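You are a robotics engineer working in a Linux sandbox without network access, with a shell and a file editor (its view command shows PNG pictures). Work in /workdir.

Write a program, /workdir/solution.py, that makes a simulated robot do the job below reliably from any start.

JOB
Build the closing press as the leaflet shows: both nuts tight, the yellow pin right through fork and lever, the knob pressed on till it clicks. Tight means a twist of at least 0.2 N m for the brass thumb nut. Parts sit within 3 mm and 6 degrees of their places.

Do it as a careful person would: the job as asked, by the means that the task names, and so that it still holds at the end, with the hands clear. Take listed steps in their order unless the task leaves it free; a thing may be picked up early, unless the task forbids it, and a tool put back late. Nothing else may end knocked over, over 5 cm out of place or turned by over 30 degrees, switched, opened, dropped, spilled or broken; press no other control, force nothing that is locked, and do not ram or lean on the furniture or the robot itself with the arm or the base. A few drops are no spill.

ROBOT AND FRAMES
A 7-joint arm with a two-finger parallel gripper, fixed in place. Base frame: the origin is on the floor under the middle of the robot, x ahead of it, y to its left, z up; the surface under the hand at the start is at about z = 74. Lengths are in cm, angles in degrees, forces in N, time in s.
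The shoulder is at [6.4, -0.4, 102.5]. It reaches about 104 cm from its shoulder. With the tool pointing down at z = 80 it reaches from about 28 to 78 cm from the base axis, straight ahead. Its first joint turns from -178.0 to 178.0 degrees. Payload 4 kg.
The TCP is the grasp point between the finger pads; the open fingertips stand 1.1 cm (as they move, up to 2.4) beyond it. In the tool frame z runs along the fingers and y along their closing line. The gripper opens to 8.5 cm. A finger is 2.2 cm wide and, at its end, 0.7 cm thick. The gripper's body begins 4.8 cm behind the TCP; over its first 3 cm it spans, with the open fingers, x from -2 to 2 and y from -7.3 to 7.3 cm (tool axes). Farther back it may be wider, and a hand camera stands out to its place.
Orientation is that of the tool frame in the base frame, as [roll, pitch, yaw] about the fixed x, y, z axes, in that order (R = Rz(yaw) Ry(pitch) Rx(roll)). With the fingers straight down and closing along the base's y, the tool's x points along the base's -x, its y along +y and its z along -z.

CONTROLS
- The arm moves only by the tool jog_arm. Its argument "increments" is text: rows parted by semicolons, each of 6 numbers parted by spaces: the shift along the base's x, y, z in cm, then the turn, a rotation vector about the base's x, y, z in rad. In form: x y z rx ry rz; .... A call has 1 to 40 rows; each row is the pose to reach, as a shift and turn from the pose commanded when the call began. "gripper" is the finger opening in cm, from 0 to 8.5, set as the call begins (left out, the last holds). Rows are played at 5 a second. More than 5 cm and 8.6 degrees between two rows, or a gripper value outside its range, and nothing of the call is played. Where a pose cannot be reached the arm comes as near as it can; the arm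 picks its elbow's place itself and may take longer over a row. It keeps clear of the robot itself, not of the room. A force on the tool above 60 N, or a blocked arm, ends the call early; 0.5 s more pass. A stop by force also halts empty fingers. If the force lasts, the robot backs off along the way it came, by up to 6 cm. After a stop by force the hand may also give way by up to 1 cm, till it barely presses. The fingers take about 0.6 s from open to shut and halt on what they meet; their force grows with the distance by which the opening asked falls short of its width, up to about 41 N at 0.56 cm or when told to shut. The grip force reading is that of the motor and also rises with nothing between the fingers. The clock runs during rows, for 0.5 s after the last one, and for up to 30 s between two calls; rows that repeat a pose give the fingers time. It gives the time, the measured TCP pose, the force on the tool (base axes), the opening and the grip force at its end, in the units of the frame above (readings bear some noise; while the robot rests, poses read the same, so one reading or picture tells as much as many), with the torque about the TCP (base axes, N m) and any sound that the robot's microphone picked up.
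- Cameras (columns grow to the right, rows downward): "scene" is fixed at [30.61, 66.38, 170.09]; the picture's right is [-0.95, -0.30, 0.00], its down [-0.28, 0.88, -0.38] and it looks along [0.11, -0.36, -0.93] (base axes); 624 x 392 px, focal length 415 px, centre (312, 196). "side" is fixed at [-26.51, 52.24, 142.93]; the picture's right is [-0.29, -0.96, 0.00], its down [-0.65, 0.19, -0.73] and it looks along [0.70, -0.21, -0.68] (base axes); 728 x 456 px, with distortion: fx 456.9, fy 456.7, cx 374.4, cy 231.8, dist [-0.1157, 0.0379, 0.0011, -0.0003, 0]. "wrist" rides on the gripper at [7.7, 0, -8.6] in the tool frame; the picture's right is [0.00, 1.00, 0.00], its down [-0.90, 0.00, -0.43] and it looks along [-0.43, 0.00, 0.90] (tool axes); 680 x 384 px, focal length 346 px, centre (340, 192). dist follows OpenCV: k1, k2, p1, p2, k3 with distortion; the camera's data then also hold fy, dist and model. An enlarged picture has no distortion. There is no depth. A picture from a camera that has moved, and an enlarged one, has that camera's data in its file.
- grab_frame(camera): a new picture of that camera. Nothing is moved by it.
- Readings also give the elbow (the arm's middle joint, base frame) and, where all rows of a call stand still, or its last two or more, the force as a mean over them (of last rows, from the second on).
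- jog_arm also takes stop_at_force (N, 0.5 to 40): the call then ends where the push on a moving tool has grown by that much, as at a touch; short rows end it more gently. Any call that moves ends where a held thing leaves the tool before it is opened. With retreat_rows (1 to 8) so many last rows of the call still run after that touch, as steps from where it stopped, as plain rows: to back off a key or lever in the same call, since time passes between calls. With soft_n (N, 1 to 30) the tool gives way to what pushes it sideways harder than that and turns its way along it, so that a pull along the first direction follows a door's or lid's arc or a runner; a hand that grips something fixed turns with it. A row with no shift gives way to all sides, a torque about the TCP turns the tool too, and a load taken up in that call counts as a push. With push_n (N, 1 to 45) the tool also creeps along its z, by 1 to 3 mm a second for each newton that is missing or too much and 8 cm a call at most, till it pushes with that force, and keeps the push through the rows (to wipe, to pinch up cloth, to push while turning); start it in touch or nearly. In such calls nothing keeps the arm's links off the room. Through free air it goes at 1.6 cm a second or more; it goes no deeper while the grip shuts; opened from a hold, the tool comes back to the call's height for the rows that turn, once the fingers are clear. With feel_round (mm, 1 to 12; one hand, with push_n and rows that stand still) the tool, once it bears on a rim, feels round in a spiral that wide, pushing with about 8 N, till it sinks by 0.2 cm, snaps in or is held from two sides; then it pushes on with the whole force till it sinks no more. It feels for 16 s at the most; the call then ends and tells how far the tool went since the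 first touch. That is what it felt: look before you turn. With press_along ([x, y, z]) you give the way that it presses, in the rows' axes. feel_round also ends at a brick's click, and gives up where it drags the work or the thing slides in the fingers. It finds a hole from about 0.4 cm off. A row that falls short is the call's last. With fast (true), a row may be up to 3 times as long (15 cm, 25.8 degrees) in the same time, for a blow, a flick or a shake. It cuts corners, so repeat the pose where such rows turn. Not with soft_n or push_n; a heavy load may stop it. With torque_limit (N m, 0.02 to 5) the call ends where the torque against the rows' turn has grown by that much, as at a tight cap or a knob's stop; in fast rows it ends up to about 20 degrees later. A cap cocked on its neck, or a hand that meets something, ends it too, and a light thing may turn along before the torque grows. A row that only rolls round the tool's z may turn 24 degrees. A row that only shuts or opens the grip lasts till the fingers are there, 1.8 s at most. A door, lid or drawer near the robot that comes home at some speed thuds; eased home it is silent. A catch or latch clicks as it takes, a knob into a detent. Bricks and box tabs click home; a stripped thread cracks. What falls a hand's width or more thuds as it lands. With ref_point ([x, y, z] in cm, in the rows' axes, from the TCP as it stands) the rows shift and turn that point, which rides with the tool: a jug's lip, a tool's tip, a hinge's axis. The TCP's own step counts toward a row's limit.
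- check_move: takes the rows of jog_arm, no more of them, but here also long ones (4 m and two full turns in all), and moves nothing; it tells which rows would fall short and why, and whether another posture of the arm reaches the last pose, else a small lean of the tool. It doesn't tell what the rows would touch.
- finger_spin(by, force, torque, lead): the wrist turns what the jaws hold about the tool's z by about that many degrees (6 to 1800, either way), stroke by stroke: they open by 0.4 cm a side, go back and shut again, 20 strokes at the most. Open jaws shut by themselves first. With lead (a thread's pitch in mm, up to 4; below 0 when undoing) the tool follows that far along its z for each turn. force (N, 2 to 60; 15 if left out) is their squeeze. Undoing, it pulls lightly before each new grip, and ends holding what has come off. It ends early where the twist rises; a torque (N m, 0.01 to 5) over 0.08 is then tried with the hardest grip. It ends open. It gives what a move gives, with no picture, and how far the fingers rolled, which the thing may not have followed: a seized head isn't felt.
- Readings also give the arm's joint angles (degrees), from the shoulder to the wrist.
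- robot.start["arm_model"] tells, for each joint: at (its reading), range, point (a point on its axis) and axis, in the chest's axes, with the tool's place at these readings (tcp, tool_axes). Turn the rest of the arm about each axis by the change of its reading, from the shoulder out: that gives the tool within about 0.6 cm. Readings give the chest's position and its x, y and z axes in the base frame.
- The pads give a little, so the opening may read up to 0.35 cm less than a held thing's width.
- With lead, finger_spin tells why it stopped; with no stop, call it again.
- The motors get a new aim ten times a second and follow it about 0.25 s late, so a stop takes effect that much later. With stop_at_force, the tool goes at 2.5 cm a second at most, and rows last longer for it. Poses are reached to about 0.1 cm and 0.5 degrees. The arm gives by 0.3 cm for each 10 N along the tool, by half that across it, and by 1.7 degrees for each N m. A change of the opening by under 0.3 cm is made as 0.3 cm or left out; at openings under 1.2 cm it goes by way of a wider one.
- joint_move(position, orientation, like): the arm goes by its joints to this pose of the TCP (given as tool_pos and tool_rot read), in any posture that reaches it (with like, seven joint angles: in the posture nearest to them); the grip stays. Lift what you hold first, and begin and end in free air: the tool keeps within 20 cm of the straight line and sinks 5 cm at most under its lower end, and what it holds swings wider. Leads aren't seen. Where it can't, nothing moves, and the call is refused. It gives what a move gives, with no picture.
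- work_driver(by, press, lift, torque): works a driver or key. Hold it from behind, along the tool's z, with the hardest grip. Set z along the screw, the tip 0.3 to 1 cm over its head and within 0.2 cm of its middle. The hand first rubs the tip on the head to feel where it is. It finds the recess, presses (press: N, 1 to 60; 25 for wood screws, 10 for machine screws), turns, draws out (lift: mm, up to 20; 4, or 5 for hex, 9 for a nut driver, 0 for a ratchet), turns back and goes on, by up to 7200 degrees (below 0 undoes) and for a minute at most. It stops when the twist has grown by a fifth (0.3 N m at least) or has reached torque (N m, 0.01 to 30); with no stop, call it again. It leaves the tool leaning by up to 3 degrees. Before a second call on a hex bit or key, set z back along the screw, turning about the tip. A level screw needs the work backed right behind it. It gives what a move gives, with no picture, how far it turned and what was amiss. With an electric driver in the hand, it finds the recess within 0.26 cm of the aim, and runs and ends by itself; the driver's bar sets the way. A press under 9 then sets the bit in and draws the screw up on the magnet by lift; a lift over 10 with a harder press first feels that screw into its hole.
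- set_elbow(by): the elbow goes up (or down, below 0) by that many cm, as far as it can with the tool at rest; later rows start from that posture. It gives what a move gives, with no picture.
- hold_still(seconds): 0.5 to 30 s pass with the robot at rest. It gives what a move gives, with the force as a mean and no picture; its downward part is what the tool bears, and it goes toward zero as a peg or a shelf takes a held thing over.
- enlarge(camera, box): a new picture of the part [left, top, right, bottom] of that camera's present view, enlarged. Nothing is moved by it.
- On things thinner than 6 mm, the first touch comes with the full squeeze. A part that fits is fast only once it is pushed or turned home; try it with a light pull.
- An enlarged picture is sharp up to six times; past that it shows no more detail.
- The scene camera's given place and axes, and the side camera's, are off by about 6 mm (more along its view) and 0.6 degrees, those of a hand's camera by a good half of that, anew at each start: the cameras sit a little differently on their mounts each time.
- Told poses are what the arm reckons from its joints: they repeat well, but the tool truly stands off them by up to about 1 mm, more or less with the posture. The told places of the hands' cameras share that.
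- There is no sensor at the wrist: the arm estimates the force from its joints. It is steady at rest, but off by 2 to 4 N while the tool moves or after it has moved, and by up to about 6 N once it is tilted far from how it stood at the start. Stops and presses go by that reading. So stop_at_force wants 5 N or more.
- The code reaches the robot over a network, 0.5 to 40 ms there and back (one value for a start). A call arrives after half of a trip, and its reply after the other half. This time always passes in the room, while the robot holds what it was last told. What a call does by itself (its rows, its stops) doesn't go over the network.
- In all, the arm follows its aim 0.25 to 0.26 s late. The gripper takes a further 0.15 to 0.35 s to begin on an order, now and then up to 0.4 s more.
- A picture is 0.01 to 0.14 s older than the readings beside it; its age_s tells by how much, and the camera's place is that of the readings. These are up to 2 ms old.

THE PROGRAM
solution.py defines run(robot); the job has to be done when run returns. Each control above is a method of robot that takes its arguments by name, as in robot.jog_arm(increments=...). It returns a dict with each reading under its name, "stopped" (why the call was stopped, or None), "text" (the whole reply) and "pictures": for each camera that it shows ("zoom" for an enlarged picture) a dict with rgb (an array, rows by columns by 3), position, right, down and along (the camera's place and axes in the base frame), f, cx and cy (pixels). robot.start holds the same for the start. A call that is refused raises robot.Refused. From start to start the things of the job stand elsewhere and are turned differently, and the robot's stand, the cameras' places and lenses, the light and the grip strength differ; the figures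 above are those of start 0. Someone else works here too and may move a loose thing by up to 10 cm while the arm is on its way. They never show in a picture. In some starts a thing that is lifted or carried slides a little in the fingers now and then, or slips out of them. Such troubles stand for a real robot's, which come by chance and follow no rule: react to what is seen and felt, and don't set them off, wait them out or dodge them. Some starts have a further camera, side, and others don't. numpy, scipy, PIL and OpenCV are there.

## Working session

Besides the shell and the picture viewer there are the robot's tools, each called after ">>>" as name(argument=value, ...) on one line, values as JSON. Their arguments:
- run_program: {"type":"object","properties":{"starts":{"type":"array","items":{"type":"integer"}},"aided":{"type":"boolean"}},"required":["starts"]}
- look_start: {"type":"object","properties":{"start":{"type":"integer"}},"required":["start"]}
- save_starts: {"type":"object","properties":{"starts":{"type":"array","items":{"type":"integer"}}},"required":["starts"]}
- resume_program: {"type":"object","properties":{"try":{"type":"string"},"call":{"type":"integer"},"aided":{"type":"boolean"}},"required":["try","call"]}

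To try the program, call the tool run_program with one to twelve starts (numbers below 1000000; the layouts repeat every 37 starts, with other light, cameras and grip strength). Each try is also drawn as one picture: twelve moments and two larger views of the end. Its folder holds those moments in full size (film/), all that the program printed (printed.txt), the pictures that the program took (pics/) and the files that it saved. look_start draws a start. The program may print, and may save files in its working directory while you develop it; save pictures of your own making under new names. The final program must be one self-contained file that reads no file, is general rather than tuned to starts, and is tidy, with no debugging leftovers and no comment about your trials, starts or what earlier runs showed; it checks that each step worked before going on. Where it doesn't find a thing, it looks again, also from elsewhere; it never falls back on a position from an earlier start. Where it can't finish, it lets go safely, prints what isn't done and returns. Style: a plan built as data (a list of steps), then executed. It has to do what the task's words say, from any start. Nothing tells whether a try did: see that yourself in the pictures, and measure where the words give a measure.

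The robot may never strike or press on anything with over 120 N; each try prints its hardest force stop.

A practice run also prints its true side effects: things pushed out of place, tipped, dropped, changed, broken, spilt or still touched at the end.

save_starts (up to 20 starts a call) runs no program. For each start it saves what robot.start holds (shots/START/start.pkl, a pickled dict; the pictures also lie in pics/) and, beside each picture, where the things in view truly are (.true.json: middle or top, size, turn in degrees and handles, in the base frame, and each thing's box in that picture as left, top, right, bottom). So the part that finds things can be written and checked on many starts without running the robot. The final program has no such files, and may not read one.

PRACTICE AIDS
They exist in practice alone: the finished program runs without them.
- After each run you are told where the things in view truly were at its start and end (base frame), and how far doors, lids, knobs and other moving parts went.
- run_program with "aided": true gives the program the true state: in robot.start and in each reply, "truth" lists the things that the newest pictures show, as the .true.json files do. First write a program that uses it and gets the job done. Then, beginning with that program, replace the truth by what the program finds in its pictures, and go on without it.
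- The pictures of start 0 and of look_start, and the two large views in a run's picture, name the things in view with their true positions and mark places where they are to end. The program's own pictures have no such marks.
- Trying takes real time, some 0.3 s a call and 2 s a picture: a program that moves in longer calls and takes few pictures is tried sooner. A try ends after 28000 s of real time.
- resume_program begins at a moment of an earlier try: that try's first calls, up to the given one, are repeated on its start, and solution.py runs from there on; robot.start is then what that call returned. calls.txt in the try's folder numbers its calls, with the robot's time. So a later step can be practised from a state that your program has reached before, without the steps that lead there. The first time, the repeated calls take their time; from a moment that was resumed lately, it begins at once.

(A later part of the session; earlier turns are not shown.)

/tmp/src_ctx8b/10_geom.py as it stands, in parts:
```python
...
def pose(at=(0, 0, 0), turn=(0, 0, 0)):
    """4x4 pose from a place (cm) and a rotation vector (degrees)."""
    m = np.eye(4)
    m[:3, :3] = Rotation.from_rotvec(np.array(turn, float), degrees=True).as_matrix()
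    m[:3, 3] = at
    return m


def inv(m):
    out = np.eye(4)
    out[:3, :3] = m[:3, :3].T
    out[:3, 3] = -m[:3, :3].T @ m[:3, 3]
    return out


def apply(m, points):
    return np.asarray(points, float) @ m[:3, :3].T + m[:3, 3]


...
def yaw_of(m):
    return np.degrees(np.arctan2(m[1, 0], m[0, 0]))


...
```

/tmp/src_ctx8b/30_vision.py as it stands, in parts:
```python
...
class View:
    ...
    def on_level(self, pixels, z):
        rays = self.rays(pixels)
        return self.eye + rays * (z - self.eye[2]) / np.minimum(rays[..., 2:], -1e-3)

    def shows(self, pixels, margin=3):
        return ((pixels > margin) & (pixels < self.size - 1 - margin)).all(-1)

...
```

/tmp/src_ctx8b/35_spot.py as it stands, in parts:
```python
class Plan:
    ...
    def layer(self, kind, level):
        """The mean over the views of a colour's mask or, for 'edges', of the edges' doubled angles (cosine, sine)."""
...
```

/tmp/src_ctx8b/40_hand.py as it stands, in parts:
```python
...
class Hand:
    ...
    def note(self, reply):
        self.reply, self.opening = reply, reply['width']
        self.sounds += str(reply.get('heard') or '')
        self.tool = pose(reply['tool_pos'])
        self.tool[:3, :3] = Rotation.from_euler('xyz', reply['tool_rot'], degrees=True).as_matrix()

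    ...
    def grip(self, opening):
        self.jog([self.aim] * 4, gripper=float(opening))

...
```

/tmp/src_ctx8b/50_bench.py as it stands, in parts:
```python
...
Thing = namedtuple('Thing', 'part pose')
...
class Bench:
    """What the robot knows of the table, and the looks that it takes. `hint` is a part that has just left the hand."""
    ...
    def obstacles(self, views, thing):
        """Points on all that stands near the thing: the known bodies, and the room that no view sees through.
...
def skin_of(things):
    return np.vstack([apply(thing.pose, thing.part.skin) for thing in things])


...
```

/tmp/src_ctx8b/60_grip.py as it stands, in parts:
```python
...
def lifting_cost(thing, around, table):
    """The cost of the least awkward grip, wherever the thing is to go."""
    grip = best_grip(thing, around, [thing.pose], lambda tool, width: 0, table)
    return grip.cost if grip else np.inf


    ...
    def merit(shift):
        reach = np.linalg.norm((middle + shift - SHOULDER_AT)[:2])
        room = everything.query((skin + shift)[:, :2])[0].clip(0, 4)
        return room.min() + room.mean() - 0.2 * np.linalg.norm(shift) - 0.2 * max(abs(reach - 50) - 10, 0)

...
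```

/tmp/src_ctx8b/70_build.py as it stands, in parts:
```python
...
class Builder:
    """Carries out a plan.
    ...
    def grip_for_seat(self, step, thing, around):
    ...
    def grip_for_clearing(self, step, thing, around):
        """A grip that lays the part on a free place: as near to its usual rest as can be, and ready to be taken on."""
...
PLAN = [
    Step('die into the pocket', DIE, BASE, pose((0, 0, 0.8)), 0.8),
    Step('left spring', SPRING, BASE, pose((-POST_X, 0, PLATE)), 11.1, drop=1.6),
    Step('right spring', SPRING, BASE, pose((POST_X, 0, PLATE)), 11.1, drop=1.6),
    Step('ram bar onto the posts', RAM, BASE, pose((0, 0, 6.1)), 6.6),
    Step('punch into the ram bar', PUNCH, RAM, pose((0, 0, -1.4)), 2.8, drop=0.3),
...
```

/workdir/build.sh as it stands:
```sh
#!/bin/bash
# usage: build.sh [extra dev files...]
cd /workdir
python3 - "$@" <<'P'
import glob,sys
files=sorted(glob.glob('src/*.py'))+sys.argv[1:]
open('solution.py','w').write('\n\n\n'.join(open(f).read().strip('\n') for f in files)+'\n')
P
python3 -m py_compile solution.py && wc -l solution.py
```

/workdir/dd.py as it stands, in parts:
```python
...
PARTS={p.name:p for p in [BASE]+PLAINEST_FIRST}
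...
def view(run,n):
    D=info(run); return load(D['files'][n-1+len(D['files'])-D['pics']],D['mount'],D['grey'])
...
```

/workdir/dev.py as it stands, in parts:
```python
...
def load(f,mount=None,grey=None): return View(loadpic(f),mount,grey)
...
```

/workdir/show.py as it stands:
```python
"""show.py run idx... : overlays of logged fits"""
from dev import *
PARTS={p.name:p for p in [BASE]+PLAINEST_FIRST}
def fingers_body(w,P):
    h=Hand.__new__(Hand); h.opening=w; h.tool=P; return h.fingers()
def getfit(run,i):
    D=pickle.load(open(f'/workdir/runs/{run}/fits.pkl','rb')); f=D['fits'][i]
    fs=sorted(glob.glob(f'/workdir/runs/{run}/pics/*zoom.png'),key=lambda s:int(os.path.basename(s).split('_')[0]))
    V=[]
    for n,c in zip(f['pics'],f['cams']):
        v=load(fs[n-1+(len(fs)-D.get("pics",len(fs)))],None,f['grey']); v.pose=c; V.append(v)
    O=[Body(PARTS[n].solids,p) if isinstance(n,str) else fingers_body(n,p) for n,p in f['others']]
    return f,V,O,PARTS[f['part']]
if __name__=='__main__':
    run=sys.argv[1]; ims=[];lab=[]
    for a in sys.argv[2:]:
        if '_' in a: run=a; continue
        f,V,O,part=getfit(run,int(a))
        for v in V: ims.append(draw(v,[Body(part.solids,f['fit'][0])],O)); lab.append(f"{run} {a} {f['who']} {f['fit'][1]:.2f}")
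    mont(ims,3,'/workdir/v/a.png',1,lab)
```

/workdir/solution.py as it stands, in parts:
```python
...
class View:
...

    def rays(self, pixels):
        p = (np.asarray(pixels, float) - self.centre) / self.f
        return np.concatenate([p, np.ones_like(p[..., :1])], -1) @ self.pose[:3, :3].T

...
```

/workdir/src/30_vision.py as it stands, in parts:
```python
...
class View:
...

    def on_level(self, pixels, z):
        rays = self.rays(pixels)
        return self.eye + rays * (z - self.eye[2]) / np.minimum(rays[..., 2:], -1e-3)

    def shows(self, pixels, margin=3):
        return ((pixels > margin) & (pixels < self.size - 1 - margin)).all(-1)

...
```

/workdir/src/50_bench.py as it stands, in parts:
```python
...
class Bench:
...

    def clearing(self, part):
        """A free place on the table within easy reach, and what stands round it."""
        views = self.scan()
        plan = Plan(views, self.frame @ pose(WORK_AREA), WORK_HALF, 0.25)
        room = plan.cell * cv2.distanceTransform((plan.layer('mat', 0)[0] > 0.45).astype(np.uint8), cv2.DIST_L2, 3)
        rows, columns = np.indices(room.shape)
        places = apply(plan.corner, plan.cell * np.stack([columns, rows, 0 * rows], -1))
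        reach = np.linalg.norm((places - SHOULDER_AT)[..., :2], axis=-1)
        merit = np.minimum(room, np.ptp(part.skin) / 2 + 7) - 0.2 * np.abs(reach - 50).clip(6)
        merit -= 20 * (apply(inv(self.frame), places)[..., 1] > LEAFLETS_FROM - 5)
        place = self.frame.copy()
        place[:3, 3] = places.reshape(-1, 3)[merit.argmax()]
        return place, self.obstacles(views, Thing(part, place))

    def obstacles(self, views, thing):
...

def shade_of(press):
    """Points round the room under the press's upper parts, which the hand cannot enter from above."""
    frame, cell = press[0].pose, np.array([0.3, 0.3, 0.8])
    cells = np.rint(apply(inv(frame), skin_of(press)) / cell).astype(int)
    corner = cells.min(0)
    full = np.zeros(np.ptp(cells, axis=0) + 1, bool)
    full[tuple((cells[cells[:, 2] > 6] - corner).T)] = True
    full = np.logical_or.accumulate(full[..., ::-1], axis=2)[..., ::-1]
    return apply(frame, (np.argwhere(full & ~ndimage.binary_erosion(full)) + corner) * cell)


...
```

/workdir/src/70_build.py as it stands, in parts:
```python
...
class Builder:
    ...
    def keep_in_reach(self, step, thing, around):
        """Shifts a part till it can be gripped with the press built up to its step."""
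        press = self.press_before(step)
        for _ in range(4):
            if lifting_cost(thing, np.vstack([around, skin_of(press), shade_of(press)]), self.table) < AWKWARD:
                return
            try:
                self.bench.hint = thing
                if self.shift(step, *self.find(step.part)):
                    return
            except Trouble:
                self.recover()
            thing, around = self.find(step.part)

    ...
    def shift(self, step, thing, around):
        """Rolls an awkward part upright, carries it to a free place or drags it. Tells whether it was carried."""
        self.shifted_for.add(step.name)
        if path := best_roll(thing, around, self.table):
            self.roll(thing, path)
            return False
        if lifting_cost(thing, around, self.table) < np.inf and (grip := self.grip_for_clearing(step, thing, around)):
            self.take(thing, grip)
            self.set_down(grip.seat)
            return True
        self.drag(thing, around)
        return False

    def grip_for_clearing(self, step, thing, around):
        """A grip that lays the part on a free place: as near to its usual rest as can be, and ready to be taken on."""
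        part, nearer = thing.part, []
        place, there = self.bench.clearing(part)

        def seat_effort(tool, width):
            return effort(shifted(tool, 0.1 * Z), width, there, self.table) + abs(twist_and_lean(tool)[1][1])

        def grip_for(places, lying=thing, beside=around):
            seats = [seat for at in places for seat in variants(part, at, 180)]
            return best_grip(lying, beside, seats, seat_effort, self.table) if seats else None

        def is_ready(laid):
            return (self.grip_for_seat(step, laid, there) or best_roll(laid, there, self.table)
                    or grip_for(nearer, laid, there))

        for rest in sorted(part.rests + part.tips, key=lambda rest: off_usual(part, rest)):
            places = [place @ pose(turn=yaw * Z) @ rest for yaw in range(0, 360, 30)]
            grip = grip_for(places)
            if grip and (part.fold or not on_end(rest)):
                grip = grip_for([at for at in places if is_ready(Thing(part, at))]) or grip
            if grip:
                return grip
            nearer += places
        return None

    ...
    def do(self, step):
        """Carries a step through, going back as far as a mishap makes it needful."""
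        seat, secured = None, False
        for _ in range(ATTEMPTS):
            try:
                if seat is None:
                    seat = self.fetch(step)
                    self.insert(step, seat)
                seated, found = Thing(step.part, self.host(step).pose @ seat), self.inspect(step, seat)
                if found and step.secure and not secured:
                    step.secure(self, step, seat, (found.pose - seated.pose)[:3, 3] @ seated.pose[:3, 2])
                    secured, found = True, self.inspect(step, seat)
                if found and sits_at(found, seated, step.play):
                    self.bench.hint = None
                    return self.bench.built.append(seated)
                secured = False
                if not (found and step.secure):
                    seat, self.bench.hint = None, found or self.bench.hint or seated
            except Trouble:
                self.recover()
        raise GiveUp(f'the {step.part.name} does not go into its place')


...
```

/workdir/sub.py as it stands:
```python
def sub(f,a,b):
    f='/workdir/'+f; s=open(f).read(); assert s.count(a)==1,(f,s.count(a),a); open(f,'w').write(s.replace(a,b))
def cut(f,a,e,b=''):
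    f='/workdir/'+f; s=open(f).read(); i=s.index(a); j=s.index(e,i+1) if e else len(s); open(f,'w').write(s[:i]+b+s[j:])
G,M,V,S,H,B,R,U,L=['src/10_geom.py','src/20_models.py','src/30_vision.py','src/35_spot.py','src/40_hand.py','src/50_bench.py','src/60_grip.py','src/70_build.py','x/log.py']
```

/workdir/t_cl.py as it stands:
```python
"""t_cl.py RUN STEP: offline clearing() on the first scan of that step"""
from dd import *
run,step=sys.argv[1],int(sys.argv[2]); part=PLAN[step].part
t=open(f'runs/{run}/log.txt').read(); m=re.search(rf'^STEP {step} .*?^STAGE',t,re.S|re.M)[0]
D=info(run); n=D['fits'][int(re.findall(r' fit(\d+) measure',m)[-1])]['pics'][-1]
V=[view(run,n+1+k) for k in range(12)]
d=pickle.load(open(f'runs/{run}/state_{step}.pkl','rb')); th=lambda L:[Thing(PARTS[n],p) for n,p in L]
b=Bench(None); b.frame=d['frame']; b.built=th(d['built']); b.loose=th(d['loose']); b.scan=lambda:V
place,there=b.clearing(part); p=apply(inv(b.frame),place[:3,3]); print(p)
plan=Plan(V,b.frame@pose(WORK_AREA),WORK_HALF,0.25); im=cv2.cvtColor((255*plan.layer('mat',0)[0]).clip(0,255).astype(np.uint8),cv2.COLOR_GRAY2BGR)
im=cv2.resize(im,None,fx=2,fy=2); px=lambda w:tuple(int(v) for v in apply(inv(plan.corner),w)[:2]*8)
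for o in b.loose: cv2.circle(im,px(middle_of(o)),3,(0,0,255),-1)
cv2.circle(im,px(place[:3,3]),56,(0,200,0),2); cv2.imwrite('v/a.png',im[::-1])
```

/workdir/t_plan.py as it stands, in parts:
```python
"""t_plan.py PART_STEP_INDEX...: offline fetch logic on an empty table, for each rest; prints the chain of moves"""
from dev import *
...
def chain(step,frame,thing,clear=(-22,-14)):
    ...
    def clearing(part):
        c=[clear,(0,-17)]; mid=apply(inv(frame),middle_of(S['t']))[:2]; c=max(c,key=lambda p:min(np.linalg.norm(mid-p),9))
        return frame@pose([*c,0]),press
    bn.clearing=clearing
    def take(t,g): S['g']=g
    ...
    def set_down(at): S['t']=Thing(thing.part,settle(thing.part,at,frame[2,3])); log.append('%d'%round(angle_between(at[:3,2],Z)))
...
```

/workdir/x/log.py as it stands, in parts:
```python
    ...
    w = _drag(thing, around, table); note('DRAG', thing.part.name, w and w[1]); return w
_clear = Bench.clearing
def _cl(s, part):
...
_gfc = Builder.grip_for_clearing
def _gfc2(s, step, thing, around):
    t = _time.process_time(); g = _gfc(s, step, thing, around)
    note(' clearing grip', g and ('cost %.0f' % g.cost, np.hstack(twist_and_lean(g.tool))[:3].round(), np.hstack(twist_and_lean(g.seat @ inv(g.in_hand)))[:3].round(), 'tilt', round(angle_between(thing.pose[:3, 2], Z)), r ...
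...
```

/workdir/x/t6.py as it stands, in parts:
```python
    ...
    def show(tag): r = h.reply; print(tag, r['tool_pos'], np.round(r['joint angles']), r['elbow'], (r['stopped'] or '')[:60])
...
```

View /workdir/v/a.png

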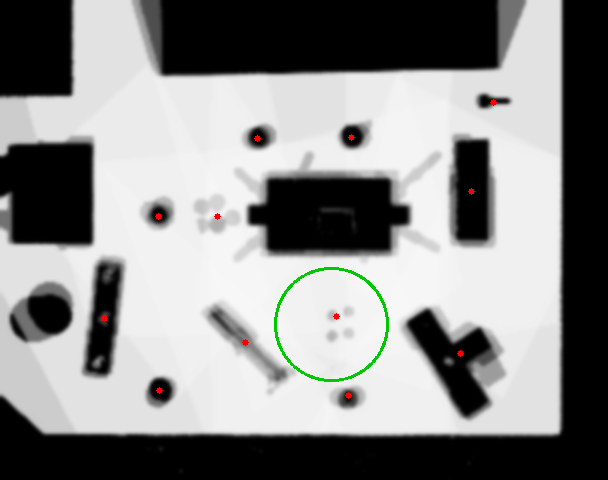

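```bash
cd /workdir; python3 - <<'E'
from sub import *
sub(B,'''        room = plan.cell * cv2.distanceTransform((plan.layer('mat', 0)[0] > 0.45).astype(np.uint8), cv2.DIST_L2, 3)
        rows, columns = np.indices(room.shape)
        places = apply(plan.corner, plan.cell * np.stack([columns, rows, 0 * rows], -1))
''','''        bare = np.min([plan.layer('mat', level)[0] for level in (0, 2, 3.8)], axis=0) > 0.45
        rows, columns = np.indices(bare.shape)
        places = apply(plan.corner, plan.cell * np.stack([columns, rows, 0 * rows], -1))
        room = np.minimum(plan.cell * cv2.distanceTransform(bare.astype(np.uint8), cv2.DIST_L2, 3),
                          clearance(places, skin_of(self.built + self.loose)))
''')
sub(B,'''def shade_of(press):''','''def clearance(points, around):
    """How far each point is from the nearest one of `around`, as seen from above."""
    return KDTree(around[:, :2]).query(points[..., :2])[0]


def shade_of(press):''')
sub(U,'''            places = [place @ pose(turn=yaw * Z) @ rest for yaw in range(0, 360, 30)]
''','''            places = [place @ pose(turn=yaw * Z) @ rest for yaw in range(0, 360, 30)]
            places = [at for at in places if clearance(apply(at, part.skin), there).min() > 0.7]
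''')
s=open('t_cl.py').read().replace("(255*plan.layer('mat',0)[0])","(255*np.min([plan.layer('mat',l)[0] for l in (0,2,3.8)],axis=0))")
s+='''print([yaw for yaw in range(0,360,30) if clearance(apply(place@pose(turn=yaw*Z),part.skin),there).min()>0.7])\n'''
open('t_cl.py','w').write(s)
E
for a in "039_start71 0" "039_start65 0" "039_start37 12" "039_start72 12" "039_start37 10" "037_start3 11" "037_start15 11" "039_start62 3"; do echo -n "$a: "; python3 t_cl.py $a | tr '\n' ' '; echo; done
```

```text
039_start71 0: [-13.5  -11.25   0.  ] [0, 30, 60, 90, 120, 150, 180, 210, 240, 270, 300, 330] 
039_start65 0: [-25.   -17.75   0.  ] [0, 30, 60, 90, 120, 150, 180, 210, 240, 270, 300, 330] 
039_start37 12: [-23.25 -16.5    0.  ] [0, 30, 60, 90, 120, 150, 180, 210, 240, 270, 300, 330] 
039_start72 12: [-23.  -16.5   0. ] [0, 30, 60, 90, 120, 150, 180, 210, 240, 270, 300, 330] 
039_start37 10: [-21.25 -13.75   0.  ] [0, 30, 60, 90, 120, 150, 180, 210, 240, 270, 300, 330] 
037_start3 11: [-18.25 -11.5    0.  ] [0, 30, 60, 90, 120, 150, 180, 210, 240, 270, 300, 330] 
037_start15 11: [ 13.5 -14.5   0. ] [0, 30, 60, 90, 120, 150, 180, 240, 270, 300, 330] 
039_start62 3: [22.5  -8.75  0.  ] [90, 270] 
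```

View /workdir/v/a.png

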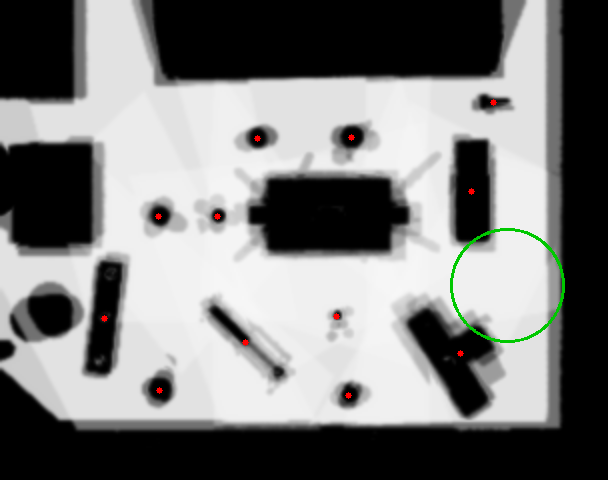

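```bash
cd /workdir; python3 - <<'E'
from sub import *
sub(B,'''    def clearing(self, part):
        """A free place on the table within easy reach, and what stands round it."""''','''    def clearings(self, part):
        """Free places on the table within easy reach, the best first, each with what stands round it."""''')
sub(B,'''        place = self.frame.copy()
        place[:3, 3] = places.reshape(-1, 3)[merit.argmax()]
        return place, self.obstacles(views, Thing(part, place))
''','''        for _ in range(4):
            place = self.frame.copy()
            place[:3, 3] = places.reshape(-1, 3)[merit.argmax()]
            yield place, self.obstacles(views, Thing(part, place))
            merit -= 20 * (np.linalg.norm(places - place[:3, 3], axis=-1) < 8)
''')
sub(U,'''        if lifting_cost(thing, around, self.table) < np.inf and (grip := self.grip_for_clearing(step, thing, around)):
            self.take(thing, grip)
            self.set_down(grip.seat)
            return True
''','''        if lifting_cost(thing, around, self.table) < np.inf:
            for place, there in self.bench.clearings(thing.part):
                if grip := self.grip_for_clearing(step, thing, around, place, there):
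                    self.take(thing, grip)
                    self.set_down(grip.seat)
                    return True
''')
sub(U,'''    def grip_for_clearing(self, step, thing, around):''','''    def grip_for_clearing(self, step, thing, around, place, there):''')
sub(U,'''        place, there = self.bench.clearing(part)
''','')
cut(L,'_clear = Bench.clearing','_adv = ')
sub(L,'def _gfc2(s, step, thing, around):\n    t = _time.process_time(); g = _gfc(s, step, thing, around)',"def _gfc2(s, step, thing, around, place, there):\n    note('STAGE', thing.part.name, apply(inv(s.bench.frame), place[:3, 3])); t = _time.process_time(); g = _gfc(s, step, thing, around, place, there)")
sub('t_plan.py',"        return frame@pose([*c,0]),press\n    bn.clearing=clearing","        yield frame@pose([*c,0]),press\n    bn.clearings=clearing")
E
cat > t_cl.py <<'E'
"""t_cl.py RUN STEP: offline clearings() and their grips on the first scan of that step"""
from dd import *
import show
run,step=sys.argv[1],int(sys.argv[2]); st=PLAN[step]; part=st.part
t=open(f'runs/{run}/log.txt').read(); m=re.search(rf'^STEP {step} .*?^STAGE',t,re.S|re.M)[0]
f,EV,O,_=show.getfit(run,int(re.findall(r' fit(\d+) measure',m)[-2])); n=f['pics'][-1]
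V=[view(run,n+1+k) for k in range(12)]
d=pickle.load(open(f'runs/{run}/state_{step}.pkl','rb')); th=lambda L:[Thing(PARTS[n],p) for n,p in L]
b=Bench(None); b.frame=d['frame']; b.built=th(d['built']); thing=Thing(part,f['fit'][0]); b.loose=[thing]+[o for o in th(d['loose']) if o.part is not part]; b.scan=lambda:V
u=Builder.__new__(Builder); u.plan=PLAN; u.bench=b; around=b.obstacles(EV,thing)
for place,there in b.clearings(part):
    g=u.grip_for_clearing(st,thing,around,place,there); nxt=g and u.grip_for_seat(st,Thing(part,g.seat),there)
    print(apply(inv(b.frame),place[:3,3])[:2],g and (round(g.cost),round(yaw_of(inv(b.frame)@g.seat))),'then',nxt and round(nxt.cost))
E
python3 t_cl.py 039_start62 3; python3 t_cl.py 039_start65 0;  python3 t_cl.py 039_start71 0
```

```text
[22.5  -8.75] None then None
[-19.5   -7.25] (173, 60) then 19
[ -5.5 -11. ] None then None
[12.25 -6.5 ] None then None
[-25.   -17.75] (17, 120) then 52
[-16.75 -16.25] (17, 120) then 52
[22.  -9.5] (17, 60) then 52
[ -3.5 -10. ] (18, 150) then 53
[-13.5  -11.25] (32, 30) then 53
[-15.75  -3.5 ] (32, 0) then 53
[19.25 -9.25] (32, -30) then 53
[-33.5 -20. ] (53, 60) then 54
```

```bash
cd /workdir; ./build.sh; cp -r src /tmp/src_ctx8c
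awk 'length>120{print FNR": "length}' solution.py; grep -n "open(\|pickle\|truth\|print(\|start [0-9]\|TODO" solution.py | cut -c1-140; python3 - <<'E'
import ast,re,builtins,symtable
s=open('solution.py').read(); t=ast.parse(s)
names=set()
for n in ast.walk(t):
    if isinstance(n,(ast.FunctionDef,ast.ClassDef)): names.add(n.name)
for n in t.body:
    if isinstance(n,ast.Assign): names|={x.id for tg in n.targets for x in ast.walk(tg) if isinstance(x,ast.Name)}
    if isinstance(n,(ast.Import,ast.ImportFrom)): names|={(a.asname or a.name) for a in n.names}
print('unused',[n for n in names if len(re.findall(r'\b'+n+r'\b',s))<2])
for f in ast.walk(t):
    if isinstance(f,ast.FunctionDef):
        used={x.id for x in ast.walk(f) if isinstance(x,ast.Name) and isinstance(x.ctx,ast.Load)}
        st={x.id for x in ast.walk(f) if isinstance(x,ast.Name) and isinstance(x.ctx,ast.Store)}
        u=[a for a in [a.arg for a in f.args.args]+sorted(st) if a not in used and a not in('self','_')]
        if u: print(f.name,u)
def walk(tb):
    for y in tb.get_symbols():
        if y.is_global() and y.is_referenced() and y.get_name() not in names and not hasattr(builtins,y.get_name()): print('undefined',y.get_name())
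    for c in tb.get_children(): walk(c)
walk(symtable.symtable(s,'s','exec'))
E
```

```text
1831 solution.py
1827:        print(f'Stopped: {reason}. Not done:', ', '.join(step.name for step in builder.steps_left))
unused ['on_level', 'run']
```

```bash
cd /workdir; python3 - <<'E'
from sub import *
cut(V,'    def on_level(self','    def shows(self')
sub(U,'''                    seat, self.bench.hint = None, found or self.bench.hint or seated
            except Trouble:''','''                    seat, self.bench.hint = None, found or self.bench.hint or seated
            except (Trouble, self.hand.robot.Refused):''')
E
grep -n "\.rays(" src/*.py
```

```text
(no output)
```

```bash
cd /workdir; python3 - <<'E'
from sub import *
cut(V,'    def rays(self','    def shows(self')
E
./build.sh; python3 t_cl.py 039_start62 3 | head -2; md5sum solution.py; cp solution.py /tmp/solution_040.py; rm -rf /tmp/src_ctx8c; cp -r src /tmp/src_ctx8c
```

```text
1823 solution.py
[22.5  -8.75] None then None
[-19.5   -7.25] (173, 60) then 19
8a6c21485b36d5e35b399a825e0c72b6  solution.py
```

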